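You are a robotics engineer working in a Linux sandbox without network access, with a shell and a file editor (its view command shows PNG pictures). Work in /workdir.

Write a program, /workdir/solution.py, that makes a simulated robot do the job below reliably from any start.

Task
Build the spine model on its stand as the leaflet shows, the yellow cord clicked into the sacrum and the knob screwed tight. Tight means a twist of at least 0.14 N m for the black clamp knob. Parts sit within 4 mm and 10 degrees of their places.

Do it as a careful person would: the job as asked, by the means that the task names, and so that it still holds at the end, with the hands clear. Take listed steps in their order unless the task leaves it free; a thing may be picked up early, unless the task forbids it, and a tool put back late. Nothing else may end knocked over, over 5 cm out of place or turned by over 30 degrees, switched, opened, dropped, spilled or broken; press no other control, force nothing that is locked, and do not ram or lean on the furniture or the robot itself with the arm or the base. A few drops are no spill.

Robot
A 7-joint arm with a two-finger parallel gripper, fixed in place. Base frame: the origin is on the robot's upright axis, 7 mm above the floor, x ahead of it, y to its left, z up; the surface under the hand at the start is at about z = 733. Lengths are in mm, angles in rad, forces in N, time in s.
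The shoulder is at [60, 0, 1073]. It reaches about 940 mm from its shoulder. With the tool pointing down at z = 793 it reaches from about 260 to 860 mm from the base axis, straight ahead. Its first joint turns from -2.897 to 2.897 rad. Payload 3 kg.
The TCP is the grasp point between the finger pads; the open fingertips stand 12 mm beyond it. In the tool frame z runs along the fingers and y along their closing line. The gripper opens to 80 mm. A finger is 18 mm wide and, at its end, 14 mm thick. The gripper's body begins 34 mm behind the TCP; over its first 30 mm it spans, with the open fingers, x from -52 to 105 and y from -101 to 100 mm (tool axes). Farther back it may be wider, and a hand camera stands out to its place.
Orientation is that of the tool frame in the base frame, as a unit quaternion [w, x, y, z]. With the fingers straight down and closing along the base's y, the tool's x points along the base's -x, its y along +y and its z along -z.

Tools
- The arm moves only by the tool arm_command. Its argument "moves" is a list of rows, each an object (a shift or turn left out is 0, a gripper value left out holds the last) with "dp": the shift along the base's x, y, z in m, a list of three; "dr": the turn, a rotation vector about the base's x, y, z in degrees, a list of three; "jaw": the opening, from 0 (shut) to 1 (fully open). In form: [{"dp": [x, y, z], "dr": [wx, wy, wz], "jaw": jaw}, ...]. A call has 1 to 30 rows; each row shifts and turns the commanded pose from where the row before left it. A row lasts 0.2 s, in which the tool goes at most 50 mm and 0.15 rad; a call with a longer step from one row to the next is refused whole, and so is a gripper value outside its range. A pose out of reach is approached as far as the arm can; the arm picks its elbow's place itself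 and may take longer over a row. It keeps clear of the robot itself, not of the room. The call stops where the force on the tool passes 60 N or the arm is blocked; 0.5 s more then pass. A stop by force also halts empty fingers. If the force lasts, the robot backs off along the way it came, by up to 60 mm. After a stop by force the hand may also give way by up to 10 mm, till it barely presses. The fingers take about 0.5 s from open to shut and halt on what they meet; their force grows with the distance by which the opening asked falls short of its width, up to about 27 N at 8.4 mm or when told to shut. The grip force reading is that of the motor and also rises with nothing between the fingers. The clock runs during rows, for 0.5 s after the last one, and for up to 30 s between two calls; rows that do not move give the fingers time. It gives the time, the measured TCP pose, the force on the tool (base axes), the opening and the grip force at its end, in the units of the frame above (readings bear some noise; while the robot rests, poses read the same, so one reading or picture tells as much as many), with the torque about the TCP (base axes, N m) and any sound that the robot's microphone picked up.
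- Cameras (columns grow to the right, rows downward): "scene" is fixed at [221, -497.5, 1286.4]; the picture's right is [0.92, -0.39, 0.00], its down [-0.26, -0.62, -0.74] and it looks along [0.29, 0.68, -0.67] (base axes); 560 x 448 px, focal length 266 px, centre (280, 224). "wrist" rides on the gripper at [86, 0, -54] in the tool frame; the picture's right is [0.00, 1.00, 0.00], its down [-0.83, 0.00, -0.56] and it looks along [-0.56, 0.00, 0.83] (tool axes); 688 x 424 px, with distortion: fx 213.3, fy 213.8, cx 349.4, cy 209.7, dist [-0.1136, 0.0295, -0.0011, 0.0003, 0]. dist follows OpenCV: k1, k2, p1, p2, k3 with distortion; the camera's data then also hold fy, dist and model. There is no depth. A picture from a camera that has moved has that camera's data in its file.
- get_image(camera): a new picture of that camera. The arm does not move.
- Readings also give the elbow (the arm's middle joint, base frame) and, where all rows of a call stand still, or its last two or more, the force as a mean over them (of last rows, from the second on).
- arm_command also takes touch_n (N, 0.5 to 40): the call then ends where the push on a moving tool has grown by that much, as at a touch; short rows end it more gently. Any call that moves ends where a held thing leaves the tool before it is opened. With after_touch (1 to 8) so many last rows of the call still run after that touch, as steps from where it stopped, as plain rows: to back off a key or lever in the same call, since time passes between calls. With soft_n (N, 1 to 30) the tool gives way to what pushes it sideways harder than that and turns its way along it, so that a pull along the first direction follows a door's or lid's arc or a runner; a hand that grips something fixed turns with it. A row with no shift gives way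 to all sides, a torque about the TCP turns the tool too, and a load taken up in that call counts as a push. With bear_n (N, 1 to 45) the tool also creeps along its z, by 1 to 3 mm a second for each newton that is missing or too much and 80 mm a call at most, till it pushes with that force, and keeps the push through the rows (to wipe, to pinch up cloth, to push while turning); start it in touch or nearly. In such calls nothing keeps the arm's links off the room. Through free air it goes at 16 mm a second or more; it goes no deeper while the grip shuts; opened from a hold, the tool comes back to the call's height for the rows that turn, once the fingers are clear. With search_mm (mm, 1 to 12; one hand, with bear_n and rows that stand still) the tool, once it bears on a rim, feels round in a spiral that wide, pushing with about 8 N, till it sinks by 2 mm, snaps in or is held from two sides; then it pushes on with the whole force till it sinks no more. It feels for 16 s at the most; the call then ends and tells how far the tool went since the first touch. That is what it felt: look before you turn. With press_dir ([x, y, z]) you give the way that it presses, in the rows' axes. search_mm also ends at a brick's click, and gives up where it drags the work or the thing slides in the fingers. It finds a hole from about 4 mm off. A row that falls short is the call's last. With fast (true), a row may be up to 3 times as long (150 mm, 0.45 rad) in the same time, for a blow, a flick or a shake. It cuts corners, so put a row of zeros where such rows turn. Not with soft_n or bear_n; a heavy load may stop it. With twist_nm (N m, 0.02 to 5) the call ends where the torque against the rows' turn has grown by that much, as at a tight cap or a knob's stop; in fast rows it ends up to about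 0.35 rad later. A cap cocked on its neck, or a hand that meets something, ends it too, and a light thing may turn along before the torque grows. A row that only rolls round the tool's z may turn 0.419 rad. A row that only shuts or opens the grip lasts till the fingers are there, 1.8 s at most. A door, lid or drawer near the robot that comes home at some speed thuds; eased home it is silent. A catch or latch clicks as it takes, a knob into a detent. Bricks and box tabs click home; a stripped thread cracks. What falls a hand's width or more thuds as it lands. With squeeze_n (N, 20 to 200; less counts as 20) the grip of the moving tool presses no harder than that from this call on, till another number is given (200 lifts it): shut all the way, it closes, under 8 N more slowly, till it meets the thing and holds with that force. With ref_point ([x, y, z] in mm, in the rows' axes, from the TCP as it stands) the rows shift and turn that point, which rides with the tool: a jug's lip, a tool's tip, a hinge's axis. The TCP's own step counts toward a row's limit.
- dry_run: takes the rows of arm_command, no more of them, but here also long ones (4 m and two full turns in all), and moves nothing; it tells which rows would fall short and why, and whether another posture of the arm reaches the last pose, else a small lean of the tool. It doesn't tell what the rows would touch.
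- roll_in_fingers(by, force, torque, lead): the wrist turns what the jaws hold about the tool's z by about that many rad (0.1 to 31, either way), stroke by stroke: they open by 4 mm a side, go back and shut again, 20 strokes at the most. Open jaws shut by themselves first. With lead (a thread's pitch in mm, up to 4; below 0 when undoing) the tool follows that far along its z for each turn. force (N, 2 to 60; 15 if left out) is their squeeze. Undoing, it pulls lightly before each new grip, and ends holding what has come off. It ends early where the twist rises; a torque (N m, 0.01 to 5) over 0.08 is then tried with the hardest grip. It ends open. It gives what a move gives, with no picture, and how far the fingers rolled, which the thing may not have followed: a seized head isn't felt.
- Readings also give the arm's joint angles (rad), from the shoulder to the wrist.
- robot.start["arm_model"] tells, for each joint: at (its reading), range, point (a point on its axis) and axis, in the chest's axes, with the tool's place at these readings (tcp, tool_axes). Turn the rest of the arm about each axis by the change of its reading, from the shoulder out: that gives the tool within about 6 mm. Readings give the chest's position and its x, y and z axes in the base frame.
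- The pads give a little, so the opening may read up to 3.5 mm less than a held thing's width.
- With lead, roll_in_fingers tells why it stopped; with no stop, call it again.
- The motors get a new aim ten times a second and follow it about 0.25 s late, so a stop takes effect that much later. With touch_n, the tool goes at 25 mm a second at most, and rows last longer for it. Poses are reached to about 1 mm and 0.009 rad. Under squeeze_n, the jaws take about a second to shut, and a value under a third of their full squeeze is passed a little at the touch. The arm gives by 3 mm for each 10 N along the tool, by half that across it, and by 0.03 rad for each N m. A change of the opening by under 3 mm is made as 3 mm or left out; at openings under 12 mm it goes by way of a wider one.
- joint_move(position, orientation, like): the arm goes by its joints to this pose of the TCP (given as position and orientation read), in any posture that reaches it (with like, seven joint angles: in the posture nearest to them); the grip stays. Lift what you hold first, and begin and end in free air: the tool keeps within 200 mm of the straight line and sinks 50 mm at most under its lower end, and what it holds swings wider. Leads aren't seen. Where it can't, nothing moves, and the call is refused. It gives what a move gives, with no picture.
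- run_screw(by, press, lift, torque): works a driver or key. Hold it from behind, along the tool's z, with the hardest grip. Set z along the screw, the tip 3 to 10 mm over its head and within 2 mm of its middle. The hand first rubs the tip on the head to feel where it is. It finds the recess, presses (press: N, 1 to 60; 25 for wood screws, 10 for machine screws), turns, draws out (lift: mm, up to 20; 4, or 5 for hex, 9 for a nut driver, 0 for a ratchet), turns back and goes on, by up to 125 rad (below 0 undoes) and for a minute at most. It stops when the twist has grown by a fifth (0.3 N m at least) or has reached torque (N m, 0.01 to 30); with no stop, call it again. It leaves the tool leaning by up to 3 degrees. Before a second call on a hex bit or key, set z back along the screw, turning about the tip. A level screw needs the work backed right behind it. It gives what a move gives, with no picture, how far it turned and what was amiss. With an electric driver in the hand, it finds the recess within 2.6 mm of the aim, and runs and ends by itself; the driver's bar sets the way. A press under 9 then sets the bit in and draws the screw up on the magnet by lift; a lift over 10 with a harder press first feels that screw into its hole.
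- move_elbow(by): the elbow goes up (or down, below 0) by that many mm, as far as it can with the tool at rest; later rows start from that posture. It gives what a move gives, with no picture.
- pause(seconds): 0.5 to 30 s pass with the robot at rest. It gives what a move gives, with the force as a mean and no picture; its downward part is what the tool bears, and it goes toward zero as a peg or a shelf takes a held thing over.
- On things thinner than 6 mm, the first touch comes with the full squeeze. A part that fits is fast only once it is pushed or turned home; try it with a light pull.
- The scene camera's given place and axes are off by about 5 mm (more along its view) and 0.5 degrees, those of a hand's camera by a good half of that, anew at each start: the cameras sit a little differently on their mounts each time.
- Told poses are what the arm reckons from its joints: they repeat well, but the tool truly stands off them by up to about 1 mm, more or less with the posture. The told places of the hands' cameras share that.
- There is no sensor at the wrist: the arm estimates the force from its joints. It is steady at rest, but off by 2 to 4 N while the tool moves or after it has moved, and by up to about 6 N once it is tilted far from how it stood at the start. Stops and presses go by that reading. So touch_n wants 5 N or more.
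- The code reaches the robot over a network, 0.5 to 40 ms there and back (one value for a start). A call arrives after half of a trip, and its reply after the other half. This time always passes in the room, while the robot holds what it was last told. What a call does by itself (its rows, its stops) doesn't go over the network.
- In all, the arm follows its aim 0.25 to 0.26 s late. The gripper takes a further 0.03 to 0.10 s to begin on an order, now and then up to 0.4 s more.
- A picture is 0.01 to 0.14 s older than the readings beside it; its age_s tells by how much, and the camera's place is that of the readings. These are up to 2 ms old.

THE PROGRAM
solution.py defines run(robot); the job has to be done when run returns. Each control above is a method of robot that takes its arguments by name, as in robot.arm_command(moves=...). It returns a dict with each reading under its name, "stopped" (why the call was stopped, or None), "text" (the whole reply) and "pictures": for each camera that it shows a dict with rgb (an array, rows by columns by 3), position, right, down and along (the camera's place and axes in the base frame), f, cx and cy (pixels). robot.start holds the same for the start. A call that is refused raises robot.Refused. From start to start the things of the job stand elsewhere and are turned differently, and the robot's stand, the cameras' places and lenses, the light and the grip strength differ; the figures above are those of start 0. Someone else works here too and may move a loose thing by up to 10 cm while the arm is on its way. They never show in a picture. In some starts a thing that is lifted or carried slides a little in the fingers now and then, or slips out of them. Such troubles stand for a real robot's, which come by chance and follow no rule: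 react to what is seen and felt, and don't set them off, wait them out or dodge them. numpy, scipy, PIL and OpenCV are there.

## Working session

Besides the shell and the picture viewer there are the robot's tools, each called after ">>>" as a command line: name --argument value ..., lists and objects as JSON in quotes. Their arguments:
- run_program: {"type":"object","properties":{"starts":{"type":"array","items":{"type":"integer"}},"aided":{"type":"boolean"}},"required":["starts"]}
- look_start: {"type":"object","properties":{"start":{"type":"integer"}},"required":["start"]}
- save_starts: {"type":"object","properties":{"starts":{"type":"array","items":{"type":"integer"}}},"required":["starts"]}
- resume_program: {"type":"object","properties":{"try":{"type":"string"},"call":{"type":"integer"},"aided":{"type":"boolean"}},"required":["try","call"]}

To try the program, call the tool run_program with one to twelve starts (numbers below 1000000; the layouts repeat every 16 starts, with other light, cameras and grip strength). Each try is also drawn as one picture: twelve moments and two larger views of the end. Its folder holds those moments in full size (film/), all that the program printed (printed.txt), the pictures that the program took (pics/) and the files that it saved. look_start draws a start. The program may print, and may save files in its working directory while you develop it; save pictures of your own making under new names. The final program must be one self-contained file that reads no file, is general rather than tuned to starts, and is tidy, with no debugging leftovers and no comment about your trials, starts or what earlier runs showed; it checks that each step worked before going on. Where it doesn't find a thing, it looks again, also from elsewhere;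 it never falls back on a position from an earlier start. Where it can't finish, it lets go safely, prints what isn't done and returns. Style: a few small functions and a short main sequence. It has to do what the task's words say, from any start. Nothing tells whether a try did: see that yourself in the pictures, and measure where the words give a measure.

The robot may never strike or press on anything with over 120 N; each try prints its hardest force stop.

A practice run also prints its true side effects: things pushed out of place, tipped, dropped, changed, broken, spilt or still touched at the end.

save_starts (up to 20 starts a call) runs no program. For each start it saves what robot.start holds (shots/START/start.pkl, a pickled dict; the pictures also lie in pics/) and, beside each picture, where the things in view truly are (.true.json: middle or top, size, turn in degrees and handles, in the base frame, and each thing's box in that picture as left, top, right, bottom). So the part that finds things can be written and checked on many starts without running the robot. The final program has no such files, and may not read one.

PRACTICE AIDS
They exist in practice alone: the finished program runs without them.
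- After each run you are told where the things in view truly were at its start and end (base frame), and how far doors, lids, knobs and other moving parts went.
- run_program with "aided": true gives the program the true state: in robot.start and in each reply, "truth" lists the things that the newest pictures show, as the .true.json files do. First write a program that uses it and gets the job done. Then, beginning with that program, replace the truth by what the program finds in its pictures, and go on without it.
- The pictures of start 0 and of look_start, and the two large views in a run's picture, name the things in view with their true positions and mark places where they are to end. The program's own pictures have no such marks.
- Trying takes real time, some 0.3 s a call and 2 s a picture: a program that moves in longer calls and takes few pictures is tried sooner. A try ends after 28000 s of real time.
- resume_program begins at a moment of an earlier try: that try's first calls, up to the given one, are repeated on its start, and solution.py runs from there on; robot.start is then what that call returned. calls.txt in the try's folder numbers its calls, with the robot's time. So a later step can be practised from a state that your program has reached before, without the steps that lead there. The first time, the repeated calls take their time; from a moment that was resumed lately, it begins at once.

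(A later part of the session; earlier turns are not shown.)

>>> run_program --starts '[1,2,3,4,6,7,8,9,10,12,13,15]' --aided true

```text
start 1: the program ran to its end; ended at 840 s after 543 calls; force stops 0; side effects: none; picture: runs/024_start1/film.png
truly, at the start (base frame, mm): model stand middle [691.0, -235.0, 887.0], turned -133.0 degrees; model sacrum middle [601.0, 48.0, 768.0], turned -105.0 degrees; grey spinal disc middle [476.0, -470.0, 748.0], turned 162.0 degrees; red tipped vertebra middle [736.0, 302.0, 759.0], turned -118.0 degrees; red spinal disc middle [782.0, -466.0, 748.0], turned -127.0 degrees; orange tipped vertebra middle [390.0, 54.0, 759.0], turned 176.0 degrees; grey spinal disc middle [543.0, -176.0, 748.0], turned -19.0 degrees; green tipped vertebra middle [716.0, -50.0, 759.0], turned -62.0 degrees; grey spinal disc middle [594.0, -552.0, 748.0], turned -153.0 degrees; blue tipped vertebra middle [719.0, -565.0, 759.0], turned 149.0 degrees; grey spinal disc middle [564.0, -66.0, 748.0], turned 52.0 degrees; purple tipped vertebra middle [429.0, 192.0, 759.0], turned -48.0 degrees; grey spinal disc middle [609.0, -456.0, 748.0], turned -131.0 degrees; black tipped vertebra middle [613.0, 205.0, 759.0], turned -85.0 degrees; yellow spinal cord rod middle [704.0, -413.0, 868.0], turned -1.0 degrees; black clamp knob middle [472.0, -164.0, 752.0], turned 179.0 degrees
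truly, at the end (base frame, mm): model stand middle [691.0, -235.0, 887.0], turned -133.0 degrees; model sacrum middle [692.0, -236.0, 784.0], turned -134.0 degrees; grey spinal disc middle [476.0, -470.0, 748.0], turned 162.0 degrees; red tipped vertebra middle [701.0, -242.0, 833.0], turned -130.0 degrees; orange tipped vertebra middle [700.0, -243.0, 868.0], turned -133.0 degrees; green tipped vertebra middle [700.0, -243.0, 903.0], turned -134.0 degrees; grey spinal disc middle [594.0, -552.0, 748.0], turned -153.0 degrees; blue tipped vertebra middle [747.0, -594.0, 759.0], turned 109.0 degrees; purple tipped vertebra middle [429.0, 192.0, 759.0], turned -48.0 degrees; grey spinal disc middle [684.0, -228.0, 918.0], turned 48.0 degrees; black tipped vertebra middle [613.0, 205.0, 759.0], turned -85.0 degrees; black clamp knob middle [472.0, -164.0, 752.0], turned 179.0 degrees
Trying again: the fingers did not close on the L2.
Trying again: the L2 is out of reach.
Trying again: the L2 is out of reach.
Trying again: the L2 is out of reach.
Trying again: the L2 is out of reach.
Trying again: the L2 is out of reach.
Stopped: the L2 could not be fitted. Not done: L2, grey disc, L1, grey disc, T12, knob.

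start 2: the program ran to its end; ended at 1323 s after 867 calls; force stops 0; side effects: none; picture: runs/024_start2/film.png
truly, at the start (base frame, mm): model stand middle [621.0, 286.0, 894.0], turned -150.0 degrees; model sacrum middle [632.0, 97.0, 770.0], turned -142.0 degrees; grey spinal disc middle [888.0, 238.0, 750.0], turned -87.0 degrees; red tipped vertebra middle [498.0, 720.0, 760.0], turned -7.0 degrees; red spinal disc middle [746.0, 5.0, 750.0], turned 52.0 degrees; orange tipped vertebra middle [347.0, 293.0, 760.0], turned 154.0 degrees; grey spinal disc middle [539.0, 141.0, 750.0], turned -16.0 degrees; green tipped vertebra middle [780.0, 329.0, 760.0], turned 166.0 degrees; grey spinal disc middle [497.0, 247.0, 750.0], turned 139.0 degrees; blue tipped vertebra middle [781.0, 159.0, 760.0], turned 64.0 degrees; grey spinal disc middle [916.0, -114.0, 750.0], turned -147.0 degrees; purple tipped vertebra middle [491.0, 385.0, 760.0], turned 121.0 degrees; grey spinal disc middle [791.0, -93.0, 750.0], turned 64.0 degrees; black tipped vertebra middle [596.0, 433.0, 760.0], turned -111.0 degrees; yellow spinal cord rod middle [843.0, 102.0, 874.0], turned 30.0 degrees; black clamp knob middle [634.0, -108.0, 754.0], turned 164.0 degrees
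truly, at the end (base frame, mm): model stand middle [622.0, 287.0, 894.0], turned -150.0 degrees; model sacrum middle [623.0, 285.0, 786.0], turned -150.0 degrees; grey spinal disc middle [888.0, 238.0, 750.0], turned -87.0 degrees; red tipped vertebra middle [498.0, 720.0, 760.0], turned -7.0 degrees; red spinal disc middle [746.0, 5.0, 750.0], turned 52.0 degrees; orange tipped vertebra middle [347.0, 293.0, 760.0], turned 154.0 degrees; grey spinal disc middle [539.0, 141.0, 750.0], turned -16.0 degrees; green tipped vertebra middle [780.0, 329.0, 760.0], turned 166.0 degrees; grey spinal disc middle [497.0, 247.0, 750.0], turned 139.0 degrees; blue tipped vertebra middle [781.0, 159.0, 760.0], turned 64.0 degrees; grey spinal disc middle [916.0, -114.0, 750.0], turned -147.0 degrees; purple tipped vertebra middle [491.0, 385.0, 760.0], turned 121.0 degrees; grey spinal disc middle [791.0, -93.0, 750.0], turned 64.0 degrees; black tipped vertebra middle [596.0, 433.0, 760.0], turned -111.0 degrees; yellow spinal cord rod middle [688.0, -4.0, 750.0], turned -2.0 degrees; black clamp knob middle [634.0, -108.0, 754.0], turned 164.0 degrees
Trying again: the cord slipped out of the fingers.
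Trying again: the cord was not found.
Trying again: the cord was not found.
Trying again: the cord was not found.
Trying again: the cord was not found.
Trying again: the cord was not found.
Stopped: the cord could not be fitted. Not done: cord, grey disc, L5, red disc, L4, grey disc, L3, grey disc, L2, grey disc, L1, grey disc, T12, knob.

start 3: the program crashed; ended at 324 s after 204 calls; force stops 0; side effects: none; picture: runs/024_start3/film.png
truly, at the start (base frame, mm): model stand middle [836.0, 88.0, 888.0], turned -93.0 degrees; model sacrum middle [473.0, 438.0, 764.0], turned 83.0 degrees; grey spinal disc middle [508.0, 166.0, 744.0], turned -106.0 degrees; red tipped vertebra middle [690.0, 544.0, 755.0], turned 150.0 degrees; red spinal disc middle [569.0, 10.0, 744.0], turned 42.0 degrees; orange tipped vertebra middle [482.0, 271.0, 755.0], turned 20.0 degrees; grey spinal disc middle [588.0, 130.0, 744.0], turned -18.0 degrees; green tipped vertebra middle [644.0, 309.0, 755.0], turned 45.0 degrees; grey spinal disc middle [627.0, -223.0, 744.0], turned 79.0 degrees; blue tipped vertebra middle [686.0, 58.0, 755.0], turned -154.0 degrees; grey spinal disc middle [478.0, 27.0, 744.0], turned 40.0 degrees; purple tipped vertebra middle [542.0, 585.0, 755.0], turned 177.0 degrees; grey spinal disc middle [383.0, -145.0, 744.0], turned -89.0 degrees; black tipped vertebra middle [761.0, 356.0, 755.0], turned 5.0 degrees; yellow spinal cord rod middle [729.0, -79.0, 868.0], turned -4.0 degrees; black clamp knob middle [910.0, -102.0, 748.0], turned -90.0 degrees
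truly, at the end (base frame, mm): model stand middle [788.0, 81.0, 888.0], turned -96.0 degrees; model sacrum middle [791.0, 81.0, 781.0], turned -94.0 degrees; grey spinal disc middle [508.0, 166.0, 744.0], turned -106.0 degrees; red tipped vertebra middle [690.0, 544.0, 755.0], turned 150.0 degrees; red spinal disc middle [569.0, 10.0, 744.0], turned 42.0 degrees; orange tipped vertebra middle [482.0, 271.0, 755.0], turned 20.0 degrees; grey spinal disc middle [778.0, 82.0, 811.0], turned -96.0 degrees; green tipped vertebra middle [644.0, 309.0, 755.0], turned 45.0 degrees; grey spinal disc middle [627.0, -223.0, 744.0], turned 79.0 degrees; blue tipped vertebra middle [676.0, 59.0, 755.0], turned -156.0 degrees; grey spinal disc middle [478.0, 27.0, 744.0], turned 40.0 degrees; purple tipped vertebra middle [542.0, 585.0, 755.0], turned 177.0 degrees; grey spinal disc middle [383.0, -145.0, 744.0], turned -89.0 degrees; black tipped vertebra middle [761.0, 356.0, 755.0], turned 5.0 degrees; yellow spinal cord rod middle [806.0, 80.0, 894.0], turned -101.0 degrees; black clamp knob middle [910.0, -102.0, 748.0], turned -90.0 degrees
Traceback (most recent call last):
  File "solution.py", line 1615, in run
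    build(arm, bench)
    ~~~~~^^^^^^^^^^^^
  File "solution.py", line 1570, in build
    fit(arm, bench, name)
    ~~~^^^^^^^^^^^^^^^^^^
  File "solution.py", line 1514, in fit
    put_on(arm, bench, hold)
    ~~~~~~^^^^^^^^^^^^^^^^^^
  File "solution.py", line 1500, in put_on
    inspect(arm, bench, name)
    ~~~~~~~^^^^^^^^^^^^^^^^^^
  File "solution.py", line 1480, in inspect
    pictures = check_stand(arm, bench)
  File "solution.py", line 1070, in check_stand
    set_stand(bench, values)
    ~~~~~~~~~^^^^^^^^^^^^^^^
  File "solution.py", line 971, in set_stand
    part.at[2] = bench.z + bench.height(part.name)
                           ~~~~~~~~~~~~^^^^^^^^^^^
  File "solution.py", line 556, in height
    return HEIGHT[kind_of(name)] * self.scale
           ~~~~~~^^^^^^^^^^^^^^^
KeyError: 'holder'

start 4: the program crashed; ended at 292 s after 200 calls; force stops 0; side effects: none; picture: runs/024_start4/film.png
truly, at the start (base frame, mm): model stand middle [682.0, 158.0, 892.0], turned -93.0 degrees; model sacrum middle [440.0, 29.0, 767.0], turned -176.0 degrees; grey spinal disc middle [462.0, -82.0, 747.0], turned 24.0 degrees; red tipped vertebra middle [683.0, 484.0, 758.0], turned 95.0 degrees; red spinal disc middle [543.0, 79.0, 747.0], turned 153.0 degrees; orange tipped vertebra middle [576.0, 451.0, 758.0], turned -3.0 degrees; grey spinal disc middle [556.0, -199.0, 747.0], turned -84.0 degrees; green tipped vertebra middle [848.0, 68.0, 758.0], turned -67.0 degrees; grey spinal disc middle [808.0, 230.0, 747.0], turned -3.0 degrees; blue tipped vertebra middle [711.0, -44.0, 758.0], turned 5.0 degrees; grey spinal disc middle [633.0, -141.0, 747.0], turned -4.0 degrees; purple tipped vertebra middle [617.0, 313.0, 758.0], turned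 -138.0 degrees; grey spinal disc middle [815.0, -347.0, 747.0], turned 73.0 degrees; black tipped vertebra middle [797.0, 319.0, 758.0], turned -4.0 degrees; yellow spinal cord rod middle [774.0, -171.0, 872.0], turned 3.0 degrees; black clamp knob middle [470.0, -300.0, 751.0], turned 100.0 degrees
truly, at the end (base frame, mm): model stand middle [682.0, 160.0, 892.0], turned -93.0 degrees; model sacrum middle [684.0, 159.0, 784.0], turned -93.0 degrees; grey spinal disc middle [462.0, -82.0, 747.0], turned 24.0 degrees; red tipped vertebra middle [683.0, 484.0, 758.0], turned 95.0 degrees; red spinal disc middle [543.0, 79.0, 747.0], turned 153.0 degrees; orange tipped vertebra middle [576.0, 451.0, 758.0], turned -3.0 degrees; grey spinal disc middle [556.0, -199.0, 747.0], turned -84.0 degrees; green tipped vertebra middle [848.0, 68.0, 758.0], turned -67.0 degrees; grey spinal disc middle [672.0, 161.0, 814.0], turned -92.0 degrees; blue tipped vertebra middle [711.0, -44.0, 758.0], turned 5.0 degrees; grey spinal disc middle [633.0, -141.0, 747.0], turned -4.0 degrees; purple tipped vertebra middle [617.0, 313.0, 758.0], turned -138.0 degrees; grey spinal disc middle [815.0, -347.0, 747.0], turned 73.0 degrees; black tipped vertebra middle [797.0, 319.0, 758.0], turned -4.0 degrees; yellow spinal cord rod middle [699.0, 158.0, 898.0], turned -89.0 degrees; black clamp knob middle [470.0, -300.0, 751.0], turned 100.0 degrees
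Traceback (most recent call last):
  File "solution.py", line 1615, in run
    build(arm, bench)
    ~~~~~^^^^^^^^^^^^
  File "solution.py", line 1570, in build
    fit(arm, bench, name)
    ~~~^^^^^^^^^^^^^^^^^^
  File "solution.py", line 1514, in fit
    put_on(arm, bench, hold)
    ~~~~~~^^^^^^^^^^^^^^^^^^
  File "solution.py", line 1500, in put_on
    inspect(arm, bench, name)
    ~~~~~~~^^^^^^^^^^^^^^^^^^
  File "solution.py", line 1480, in inspect
    pictures = check_stand(arm, bench)
  File "solution.py", line 1070, in check_stand
    set_stand(bench, values)
    ~~~~~~~~~^^^^^^^^^^^^^^^
  File "solution.py", line 971, in set_stand
    part.at[2] = bench.z + bench.height(part.name)
                           ~~~~~~~~~~~~^^^^^^^^^^^
  File "solution.py", line 556, in height
    return HEIGHT[kind_of(name)] * self.scale
           ~~~~~~^^^^^^^^^^^^^^^
KeyError: 'holder'

start 6: the program crashed; ended at 214 s after 143 calls; force stops 0; side effects: none; picture: runs/024_start6/film.png
truly, at the start (base frame, mm): model stand middle [645.0, 175.0, 889.0], turned 171.0 degrees; model sacrum middle [441.0, 241.0, 765.0], turned 12.0 degrees; grey spinal disc middle [494.0, 100.0, 745.0], turned 21.0 degrees; red tipped vertebra middle [433.0, 390.0, 756.0], turned 130.0 degrees; red spinal disc middle [702.0, 24.0, 745.0], turned -117.0 degrees; orange tipped vertebra middle [783.0, 305.0, 756.0], turned -85.0 degrees; grey spinal disc middle [404.0, -86.0, 745.0], turned -98.0 degrees; green tipped vertebra middle [638.0, 332.0, 756.0], turned 7.0 degrees; grey spinal disc middle [373.0, 128.0, 745.0], turned 80.0 degrees; blue tipped vertebra middle [811.0, -34.0, 756.0], turned -139.0 degrees; grey spinal disc middle [703.0, -157.0, 745.0],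 turned 126.0 degrees; purple tipped vertebra middle [570.0, 661.0, 756.0], turned 3.0 degrees; grey spinal disc middle [605.0, -172.0, 745.0], turned -58.0 degrees; black tipped vertebra middle [691.0, 497.0, 756.0], turned 21.0 degrees; yellow spinal cord rod middle [687.0, -95.0, 869.0], turned -9.0 degrees; black clamp knob middle [569.0, -98.0, 749.0], turned 34.0 degrees
truly, at the end (base frame, mm): model stand middle [646.0, 175.0, 889.0], turned 171.0 degrees; model sacrum middle [645.0, 173.0, 782.0], turned 170.0 degrees; grey spinal disc middle [494.0, 100.0, 745.0], turned 21.0 degrees; red tipped vertebra middle [433.0, 390.0, 756.0], turned 130.0 degrees; red spinal disc middle [702.0, 24.0, 745.0], turned -117.0 degrees; orange tipped vertebra middle [783.0, 305.0, 756.0], turned -85.0 degrees; grey spinal disc middle [404.0, -86.0, 745.0], turned -98.0 degrees; green tipped vertebra middle [638.0, 332.0, 756.0], turned 7.0 degrees; grey spinal disc middle [373.0, 128.0, 745.0], turned 80.0 degrees; blue tipped vertebra middle [811.0, -34.0, 756.0], turned -139.0 degrees; grey spinal disc middle [703.0, -157.0, 745.0], turned 126.0 degrees; purple tipped vertebra middle [570.0, 661.0, 756.0], turned 3.0 degrees; grey spinal disc middle [605.0, -172.0, 745.0], turned -58.0 degrees; black tipped vertebra middle [691.0, 497.0, 756.0], turned 21.0 degrees; yellow spinal cord rod middle [642.0, 158.0, 895.0], turned 156.0 degrees; black clamp knob middle [569.0, -98.0, 749.0], turned 34.0 degrees
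Traceback (most recent call last):
  File "solution.py", line 1615, in run
    build(arm, bench)
    ~~~~~^^^^^^^^^^^^
  File "solution.py", line 1570, in build
    fit(arm, bench, name)
    ~~~^^^^^^^^^^^^^^^^^^
  File "solution.py", line 1514, in fit
    put_on(arm, bench, hold)
    ~~~~~~^^^^^^^^^^^^^^^^^^
  File "solution.py", line 1500, in put_on
    inspect(arm, bench, name)
    ~~~~~~~^^^^^^^^^^^^^^^^^^
  File "solution.py", line 1480, in inspect
    pictures = check_stand(arm, bench)
  File "solution.py", line 1070, in check_stand
    set_stand(bench, values)
    ~~~~~~~~~^^^^^^^^^^^^^^^
  File "solution.py", line 971, in set_stand
    part.at[2] = bench.z + bench.height(part.name)
                           ~~~~~~~~~~~~^^^^^^^^^^^
  File "solution.py", line 556, in height
    return HEIGHT[kind_of(name)] * self.scale
           ~~~~~~^^^^^^^^^^^^^^^
KeyError: 'holder'

start 7: the program crashed; ended at 1336 s after 961 calls; force stops 0; side effects: none; picture: runs/024_start7/film.png
truly, at the start (base frame, mm): model stand middle [669.0, -71.0, 907.0], turned 98.0 degrees; model sacrum middle [495.0, 12.0, 775.0], turned 90.0 degrees; grey spinal disc middle [721.0, -233.0, 754.0], turned 29.0 degrees; red tipped vertebra middle [745.0, 399.0, 765.0], turned 132.0 degrees; red spinal disc middle [599.0, -232.0, 754.0], turned -77.0 degrees; orange tipped vertebra middle [467.0, 169.0, 765.0], turned 139.0 degrees; grey spinal disc middle [782.0, -328.0, 754.0], turned 167.0 degrees; green tipped vertebra middle [618.0, 132.0, 765.0], turned -45.0 degrees; grey spinal disc middle [827.0, -147.0, 754.0], turned 47.0 degrees; blue tipped vertebra middle [582.0, -486.0, 765.0], turned 146.0 degrees; grey spinal disc middle [590.0, -362.0, 754.0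], turned 83.0 degrees; purple tipped vertebra middle [509.0, 356.0, 765.0], turned 19.0 degrees; grey spinal disc middle [472.0, -136.0, 754.0], turned 134.0 degrees; black tipped vertebra middle [764.0, 229.0, 765.0], turned -43.0 degrees; yellow spinal cord rod middle [716.0, -356.0, 886.0], turned -1.0 degrees; black clamp knob middle [697.0, -495.0, 758.0], turned -171.0 degrees
truly, at the end (base frame, mm): model stand middle [625.0, -68.0, 907.0], turned 100.0 degrees; model sacrum middle [623.0, -69.0, 793.0], turned 100.0 degrees; red tipped vertebra middle [613.0, -73.0, 847.0], turned 109.0 degrees; orange tipped vertebra middle [612.0, -71.0, 886.0], turned 101.0 degrees; grey spinal disc middle [636.0, -66.0, 1020.0], turned -80.0 degrees; green tipped vertebra middle [612.0, -72.0, 925.0], turned 103.0 degrees; grey spinal disc middle [635.0, -67.0, 942.0], turned 102.0 degrees; blue tipped vertebra middle [612.0, -71.0, 964.0], turned 102.0 degrees; grey spinal disc middle [635.0, -66.0, 981.0], turned 101.0 degrees; purple tipped vertebra middle [610.0, -70.0, 1003.0], turned 98.0 degrees; black tipped vertebra middle [610.0, -71.0, 1042.0], turned 101.0 degrees; yellow spinal cord rod middle [607.0, -71.0, 914.0], turned 100.0 degrees; black clamp knob middle [636.0, -66.0, 1064.0], turned 87.0 degrees
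Traceback (most recent call last):
  File "solution.py", line 1615, in run
    build(arm, bench)
    ~~~~~^^^^^^^^^^^^
  File "solution.py", line 1570, in build
    fit(arm, bench, name)
    ~~~^^^^^^^^^^^^^^^^^^
  File "solution.py", line 1514, in fit
    put_on(arm, bench, hold)
    ~~~~~~^^^^^^^^^^^^^^^^^^
  File "solution.py", line 1500, in put_on
    inspect(arm, bench, name)
    ~~~~~~~^^^^^^^^^^^^^^^^^^
  File "solution.py", line 1480, in inspect
    pictures = check_stand(arm, bench)
  File "solution.py", line 1070, in check_stand
    set_stand(bench, values)
    ~~~~~~~~~^^^^^^^^^^^^^^^
  File "solution.py", line 971, in set_stand
    part.at[2] = bench.z + bench.height(part.name)
                           ~~~~~~~~~~~~^^^^^^^^^^^
  File "solution.py", line 556, in height
    return HEIGHT[kind_of(name)] * self.scale
           ~~~~~~^^^^^^^^^^^^^^^
KeyError: 'holder'

start 8: the program ran to its end; ended at 1769 s after 1463 calls; force stops 0; side effects: none; picture: runs/024_start8/film.png
truly, at the start (base frame, mm): model stand middle [620.0, -63.0, 887.0], turned 82.0 degrees; model sacrum middle [408.0, 289.0, 767.0], turned -146.0 degrees; grey spinal disc middle [561.0, -205.0, 748.0], turned 49.0 degrees; red tipped vertebra middle [618.0, 500.0, 758.0], turned -64.0 degrees; red spinal disc middle [617.0, -294.0, 748.0], turned 154.0 degrees; orange tipped vertebra middle [477.0, 139.0, 758.0], turned 172.0 degrees; grey spinal disc middle [890.0, -77.0, 748.0], turned 173.0 degrees; green tipped vertebra middle [789.0, 87.0, 758.0], turned 179.0 degrees; grey spinal disc middle [681.0, 68.0, 748.0], turned 180.0 degrees; blue tipped vertebra middle [792.0, -63.0, 758.0], turned -161.0 degrees; grey spinal disc middle [464.0, -230.0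, 748.0], turned 91.0 degrees; purple tipped vertebra middle [435.0, 466.0, 758.0], turned 53.0 degrees; grey spinal disc middle [843.0, -190.0, 748.0], turned 0.0 degrees; black tipped vertebra middle [629.0, 234.0, 758.0], turned 161.0 degrees; yellow spinal cord rod middle [730.0, -253.0, 867.0], turned 3.0 degrees; black clamp knob middle [428.0, -49.0, 751.0], turned 100.0 degrees
truly, at the end (base frame, mm): model stand middle [620.0, -63.0, 887.0], turned 82.0 degrees; model sacrum middle [617.0, -63.0, 783.0], turned 82.0 degrees; grey spinal disc middle [629.0, -65.0, 882.0], turned 81.0 degrees; red tipped vertebra middle [607.0, -62.0, 832.0], turned 83.0 degrees; red spinal disc middle [629.0, -64.0, 847.0], turned 62.0 degrees; orange tipped vertebra middle [608.0, -61.0, 867.0], turned 83.0 degrees; grey spinal disc middle [629.0, -65.0, 917.0], turned 81.0 degrees; green tipped vertebra middle [608.0, -61.0, 902.0], turned 78.0 degrees; grey spinal disc middle [629.0, -65.0, 812.0], turned -95.0 degrees; blue tipped vertebra middle [607.0, -63.0, 932.0], turned -95.0 degrees; grey spinal disc middle [629.0, -65.0, 952.0], turned 94.0 degrees; purple tipped vertebra middle [607.0, -63.0, 972.0], turned 85.0 degrees; black tipped vertebra middle [607.0, -62.0, 1008.0], turned 82.0 degrees; yellow spinal cord rod middle [602.0, -61.0, 892.0], turned 86.0 degrees; black clamp knob middle [630.0, -65.0, 1027.0], turned 47.0 degrees
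Trying again: the grey disc slipped out of the fingers.
Trying again: the L2 slipped out of the fingers.
Trying again: the knob did not come tight.
Trying again: the knob was not found.
Trying again: the knob was not found.
Trying again: the knob was not found.
Trying again: the knob was not found.
Trying again: the knob was not found.
Stopped: the knob could not be fitted. Not done: knob.

start 9: the program crashed; ended at 291 s after 187 calls; force stops 0; side effects: none; picture: runs/024_start9/film.png
truly, at the start (base frame, mm): model stand middle [419.0, 332.0, 883.0], turned 34.0 degrees; model sacrum middle [567.0, 419.0, 759.0], turned -29.0 degrees; grey spinal disc middle [532.0, 151.0, 739.0], turned 39.0 degrees; red tipped vertebra middle [320.0, 760.0, 749.0], turned -44.0 degrees; red spinal disc middle [697.0, 107.0, 739.0], turned 156.0 degrees; orange tipped vertebra middle [175.0, 734.0, 749.0], turned 111.0 degrees; grey spinal disc middle [672.0, 269.0, 739.0], turned 14.0 degrees; green tipped vertebra middle [481.0, 645.0, 749.0], turned -45.0 degrees; grey spinal disc middle [558.0, 274.0, 739.0], turned -97.0 degrees; blue tipped vertebra middle [786.0, 309.0, 749.0], turned -165.0 degrees; grey spinal disc middle [872.0, 132.0, 739.0], turned -156.0 degrees; purple tipped vertebra middle [405.0, 521.0, 749.0], turned 117.0 degrees; grey spinal disc middle [671.0, 181.0, 739.0], turned -17.0 degrees; black tipped vertebra middle [296.0, 454.0, 749.0], turned 24.0 degrees; yellow spinal cord rod middle [745.0, 239.0, 863.0], turned 33.0 degrees; black clamp knob middle [686.0, 457.0, 743.0], turned 113.0 degrees
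truly, at the end (base frame, mm): model stand middle [419.0, 334.0, 883.0], turned 37.0 degrees; model sacrum middle [418.0, 336.0, 775.0], turned 36.0 degrees; grey spinal disc middle [532.0, 151.0, 739.0], turned 39.0 degrees; red tipped vertebra middle [320.0, 760.0, 749.0], turned -44.0 degrees; red spinal disc middle [697.0, 107.0, 739.0], turned 156.0 degrees; orange tipped vertebra middle [175.0, 734.0, 749.0], turned 111.0 degrees; grey spinal disc middle [672.0, 269.0, 739.0], turned 14.0 degrees; green tipped vertebra middle [481.0, 645.0, 749.0], turned -45.0 degrees; grey spinal disc middle [425.0, 326.0, 806.0], turned -142.0 degrees; blue tipped vertebra middle [786.0, 309.0, 749.0], turned -165.0 degrees; grey spinal disc middle [872.0, 132.0, 739.0], turned -156.0 degrees; purple tipped vertebra middle [405.0, 521.0, 749.0], turned 117.0 degrees; grey spinal disc middle [671.0, 181.0, 739.0], turned -17.0 degrees; black tipped vertebra middle [296.0, 454.0, 749.0], turned 24.0 degrees; yellow spinal cord rod middle [408.0, 349.0, 889.0], turned 71.0 degrees; black clamp knob middle [686.0, 457.0, 743.0], turned 113.0 degrees
Traceback (most recent call last):
  File "solution.py", line 1615, in run
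    build(arm, bench)
    ~~~~~^^^^^^^^^^^^
  File "solution.py", line 1570, in build
    fit(arm, bench, name)
    ~~~^^^^^^^^^^^^^^^^^^
  File "solution.py", line 1514, in fit
    put_on(arm, bench, hold)
    ~~~~~~^^^^^^^^^^^^^^^^^^
  File "solution.py", line 1500, in put_on
    inspect(arm, bench, name)
    ~~~~~~~^^^^^^^^^^^^^^^^^^
  File "solution.py", line 1480, in inspect
    pictures = check_stand(arm, bench)
  File "solution.py", line 1070, in check_stand
    set_stand(bench, values)
    ~~~~~~~~~^^^^^^^^^^^^^^^
  File "solution.py", line 971, in set_stand
    part.at[2] = bench.z + bench.height(part.name)
                           ~~~~~~~~~~~~^^^^^^^^^^^
  File "solution.py", line 556, in height
    return HEIGHT[kind_of(name)] * self.scale
           ~~~~~~^^^^^^^^^^^^^^^
KeyError: 'holder'

start 10: the program crashed; ended at 276 s after 186 calls; force stops 0; side effects: none; picture: runs/024_start10/film.png
truly, at the start (base frame, mm): model stand middle [475.0, 116.0, 880.0], turned 121.0 degrees; model sacrum middle [336.0, 582.0, 765.0], turned 66.0 degrees; grey spinal disc middle [795.0, 325.0, 746.0], turned -161.0 degrees; red tipped vertebra middle [556.0, 546.0, 756.0], turned 115.0 degrees; red spinal disc middle [669.0, 19.0, 746.0], turned 5.0 degrees; orange tipped vertebra middle [293.0, 330.0, 756.0], turned 87.0 degrees; grey spinal disc middle [579.0, -25.0, 746.0], turned -35.0 degrees; green tipped vertebra middle [630.0, 139.0, 756.0], turned 132.0 degrees; grey spinal disc middle [555.0, 365.0, 746.0], turned 158.0 degrees; blue tipped vertebra middle [620.0, -104.0, 756.0], turned -166.0 degrees; grey spinal disc middle [492.0, -229.0, 746.0], turned -95.0 degrees; purple tipped vertebra middle [557.0, 661.0, 756.0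], turned 8.0 degrees; grey spinal disc middle [795.0, -39.0, 746.0], turned 111.0 degrees; black tipped vertebra middle [450.0, 452.0, 756.0], turned -100.0 degrees; yellow spinal cord rod middle [721.0, -33.0, 861.0], turned 11.0 degrees; black clamp knob middle [810.0, -101.0, 750.0], turned -138.0 degrees
truly, at the end (base frame, mm): model stand middle [474.0, 114.0, 880.0], turned 125.0 degrees; model sacrum middle [472.0, 113.0, 780.0], turned 126.0 degrees; grey spinal disc middle [795.0, 325.0, 746.0], turned -161.0 degrees; red tipped vertebra middle [556.0, 546.0, 756.0], turned 115.0 degrees; red spinal disc middle [669.0, 19.0, 746.0], turned 5.0 degrees; orange tipped vertebra middle [293.0, 330.0, 756.0], turned 87.0 degrees; grey spinal disc middle [481.0, 119.0, 808.0], turned 122.0 degrees; green tipped vertebra middle [630.0, 139.0, 756.0], turned 132.0 degrees; grey spinal disc middle [555.0, 365.0, 746.0], turned 158.0 degrees; blue tipped vertebra middle [620.0, -104.0, 756.0], turned -166.0 degrees; grey spinal disc middle [492.0, -229.0, 746.0], turned -95.0 degrees; purple tipped vertebra middle [557.0, 661.0, 756.0], turned 8.0 degrees; grey spinal disc middle [795.0, -39.0, 746.0], turned 111.0 degrees; black tipped vertebra middle [450.0, 452.0, 756.0], turned -100.0 degrees; yellow spinal cord rod middle [460.0, 104.0, 885.0], turned 137.0 degrees; black clamp knob middle [810.0, -101.0, 750.0], turned -138.0 degrees
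Traceback (most recent call last):
  File "solution.py", line 1615, in run
    build(arm, bench)
    ~~~~~^^^^^^^^^^^^
  File "solution.py", line 1570, in build
    fit(arm, bench, name)
    ~~~^^^^^^^^^^^^^^^^^^
  File "solution.py", line 1514, in fit
    put_on(arm, bench, hold)
    ~~~~~~^^^^^^^^^^^^^^^^^^
  File "solution.py", line 1500, in put_on
    inspect(arm, bench, name)
    ~~~~~~~^^^^^^^^^^^^^^^^^^
  File "solution.py", line 1480, in inspect
    pictures = check_stand(arm, bench)
  File "solution.py", line 1070, in check_stand
    set_stand(bench, values)
    ~~~~~~~~~^^^^^^^^^^^^^^^
  File "solution.py", line 971, in set_stand
    part.at[2] = bench.z + bench.height(part.name)
                           ~~~~~~~~~~~~^^^^^^^^^^^
  File "solution.py", line 556, in height
    return HEIGHT[kind_of(name)] * self.scale
           ~~~~~~^^^^^^^^^^^^^^^
KeyError: 'holder'

start 12: the program crashed; ended at 276 s after 186 calls; force stops 0; side effects: none; picture: runs/024_start12/film.png
truly, at the start (base frame, mm): model stand middle [642.0, -53.0, 881.0], turned -8.0 degrees; model sacrum middle [490.0, -120.0, 763.0], turned 180.0 degrees; grey spinal disc middle [663.0, -272.0, 743.0], turned 165.0 degrees; red tipped vertebra middle [706.0, 399.0, 753.0], turned 152.0 degrees; red spinal disc middle [540.0, -355.0, 743.0], turned 24.0 degrees; orange tipped vertebra middle [374.0, 371.0, 753.0], turned 54.0 degrees; grey spinal disc middle [662.0, -395.0, 743.0], turned -30.0 degrees; green tipped vertebra middle [613.0, 241.0, 753.0], turned 167.0 degrees; grey spinal disc middle [470.0, 27.0, 743.0], turned 147.0 degrees; blue tipped vertebra middle [778.0, -251.0, 753.0], turned 95.0 degrees; grey spinal disc middle [664.0, -198.0, 743.0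], turned 82.0 degrees; purple tipped vertebra middle [577.0, 418.0, 753.0], turned 10.0 degrees; grey spinal disc middle [649.0, -466.0, 743.0], turned 48.0 degrees; black tipped vertebra middle [504.0, 142.0, 753.0], turned 59.0 degrees; yellow spinal cord rod middle [723.0, -294.0, 862.0], turned 7.0 degrees; black clamp knob middle [582.0, -282.0, 747.0], turned -128.0 degrees
truly, at the end (base frame, mm): model stand middle [624.0, -52.0, 881.0], turned -11.0 degrees; model sacrum middle [624.0, -50.0, 778.0], turned -10.0 degrees; grey spinal disc middle [663.0, -272.0, 743.0], turned 165.0 degrees; red tipped vertebra middle [706.0, 399.0, 753.0], turned 152.0 degrees; red spinal disc middle [540.0, -355.0, 743.0], turned 24.0 degrees; orange tipped vertebra middle [374.0, 371.0, 753.0], turned 54.0 degrees; grey spinal disc middle [662.0, -395.0, 743.0], turned -30.0 degrees; green tipped vertebra middle [613.0, 241.0, 753.0], turned 167.0 degrees; grey spinal disc middle [470.0, 27.0, 743.0], turned 147.0 degrees; blue tipped vertebra middle [778.0, -251.0, 753.0], turned 95.0 degrees; grey spinal disc middle [664.0, -198.0, 743.0], turned 82.0 degrees; purple tipped vertebra middle [577.0, 418.0, 753.0], turned 10.0 degrees; grey spinal disc middle [649.0, -466.0, 743.0], turned 48.0 degrees; black tipped vertebra middle [504.0, 142.0, 753.0], turned 59.0 degrees; yellow spinal cord rod middle [626.0, -35.0, 887.0], turned -3.0 degrees; black clamp knob middle [582.0, -282.0, 747.0], turned -128.0 degrees
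Looking again: the disc that was looked at has been moved.
Traceback (most recent call last):
  File "solution.py", line 1615, in run
    build(arm, bench)
    ~~~~~^^^^^^^^^^^^
  File "solution.py", line 1570, in build
    fit(arm, bench, name)
    ~~~^^^^^^^^^^^^^^^^^^
  File "solution.py", line 1514, in fit
    put_on(arm, bench, hold)
    ~~~~~~^^^^^^^^^^^^^^^^^^
  File "solution.py", line 1500, in put_on
    inspect(arm, bench, name)
    ~~~~~~~^^^^^^^^^^^^^^^^^^
  File "solution.py", line 1480, in inspect
    pictures = check_stand(arm, bench)
  File "solution.py", line 1070, in check_stand
    set_stand(bench, values)
    ~~~~~~~~~^^^^^^^^^^^^^^^
  File "solution.py", line 971, in set_stand
    part.at[2] = bench.z + bench.height(part.name)
                           ~~~~~~~~~~~~^^^^^^^^^^^
  File "solution.py", line 556, in height
    return HEIGHT[kind_of(name)] * self.scale
           ~~~~~~^^^^^^^^^^^^^^^
KeyError: 'holder'

start 13: the program ran to its end; ended at 1242 s after 918 calls; force stops 0; side effects: none; picture: runs/024_start13/film.png
truly, at the start (base frame, mm): model stand middle [649.0, 158.0, 882.0], turned -69.0 degrees; model sacrum middle [418.0, -27.0, 764.0], turned 71.0 degrees; grey spinal disc middle [518.0, 142.0, 745.0], turned 8.0 degrees; red tipped vertebra middle [601.0, 551.0, 755.0], turned -130.0 degrees; red spinal disc middle [625.0, -17.0, 745.0], turned 112.0 degrees; orange tipped vertebra middle [428.0, 114.0, 755.0], turned 85.0 degrees; grey spinal disc middle [838.0, -134.0, 745.0], turned 20.0 degrees; green tipped vertebra middle [706.0, 382.0, 755.0], turned 81.0 degrees; grey spinal disc middle [647.0, -240.0, 745.0], turned 26.0 degrees; blue tipped vertebra middle [815.0, -6.0, 755.0], turned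 -45.0 degrees; grey spinal disc middle [647.0, -356.0, 745.0], turned 78.0 degrees; purple tipped vertebra middle [312.0, 250.0, 755.0], turned -2.0 degrees; grey spinal disc middle [748.0, -234.0, 745.0], turned 123.0 degrees; black tipped vertebra middle [445.0, 537.0, 755.0], turned 149.0 degrees; yellow spinal cord rod middle [742.0, -123.0, 863.0], turned 12.0 degrees; black clamp knob middle [615.0, -138.0, 749.0], turned -77.0 degrees
truly, at the end (base frame, mm): model stand middle [649.0, 158.0, 882.0], turned -69.0 degrees; model sacrum middle [651.0, 158.0, 780.0], turned -70.0 degrees; red tipped vertebra middle [660.0, 163.0, 828.0], turned -65.0 degrees; orange tipped vertebra middle [661.0, 162.0, 863.0], turned -72.0 degrees; green tipped vertebra middle [661.0, 162.0, 898.0], turned -72.0 degrees; blue tipped vertebra middle [660.0, 164.0, 932.0], turned -65.0 degrees; grey spinal disc middle [640.0, 155.0, 982.0], turned -68.0 degrees; purple tipped vertebra middle [661.0, 163.0, 967.0], turned -69.0 degrees; black tipped vertebra middle [661.0, 163.0, 1002.0], turned -67.0 degrees; yellow spinal cord rod middle [665.0, 163.0, 888.0], turned -56.0 degrees; black clamp knob middle [640.0, 154.0, 1022.0], turned 116.0 degrees; spine model leaflet middle [894.0, 366.0, 872.0], turned -78.0 degrees

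start 15: the program ran to its end; ended at 1893 s after 1501 calls; force stops 0; side effects: none; picture: runs/024_start15/film.png
truly, at the start (base frame, mm): model stand middle [640.0, 90.0, 885.0], turned 79.0 degrees; model sacrum middle [304.0, 162.0, 763.0], turned 77.0 degrees; grey spinal disc middle [719.0, -352.0, 744.0], turned 116.0 degrees; red tipped vertebra middle [639.0, 374.0, 754.0], turned 11.0 degrees; red spinal disc middle [702.0, -63.0, 744.0], turned -66.0 degrees; orange tipped vertebra middle [446.0, 299.0, 754.0], turned -27.0 degrees; grey spinal disc middle [568.0, -268.0, 744.0], turned -43.0 degrees; green tipped vertebra middle [381.0, 31.0, 754.0], turned -16.0 degrees; grey spinal disc middle [616.0, -132.0, 744.0], turned -173.0 degrees; blue tipped vertebra middle [830.0, -97.0, 754.0], turned -115.0 degrees; grey spinal disc middle [693.0, -141.0, 744.0], turned -4.0 degrees; purple tipped vertebra middle [429.0, 478.0, 754.0], turned 38.0 degrees; grey spinal disc middle [836.0, -223.0, 744.0], turned 112.0 degrees; black tipped vertebra middle [714.0, 275.0, 754.0], turned -179.0 degrees; yellow spinal cord rod middle [776.0, -198.0, 865.0], turned 15.0 degrees; black clamp knob middle [385.0, -126.0, 748.0], turned -173.0 degrees
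truly, at the end (base frame, mm): model stand middle [624.0, 87.0, 885.0], turned 77.0 degrees; model sacrum middle [622.0, 87.0, 779.0], turned 77.0 degrees; grey spinal disc middle [633.0, 84.0, 987.0], turned -101.0 degrees; red tipped vertebra middle [613.0, 89.0, 829.0], turned 79.0 degrees; red spinal disc middle [634.0, 84.0, 844.0], turned 79.0 degrees; orange tipped vertebra middle [612.0, 88.0, 865.0], turned 81.0 degrees; grey spinal disc middle [634.0, 84.0, 916.0], turned -99.0 degrees; green tipped vertebra middle [612.0, 89.0, 900.0], turned 76.0 degrees; blue tipped vertebra middle [612.0, 88.0, 936.0], turned 81.0 degrees; grey spinal disc middle [634.0, 84.0, 880.0], turned -106.0 degrees; purple tipped vertebra middle [611.0, 88.0, 972.0], turned 78.0 degrees; grey spinal disc middle [633.0, 84.0, 951.0], turned 76.0 degrees; black tipped vertebra middle [611.0, 90.0, 1007.0], turned 76.0 degrees; yellow spinal cord rod middle [607.0, 90.0, 890.0], turned 92.0 degrees; black clamp knob middle [634.0, 84.0, 1028.0], turned 63.0 degrees
Trying again: the sacrum was not found.
Trying again: the knob did not come tight.
Trying again: the knob was not found.
Trying again: the knob was not found.
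Trying again: the knob was not found.
Trying again: the knob was not found.
Trying again: the knob was not found.
Stopped: the knob could not be fitted. Not done: knob.
```

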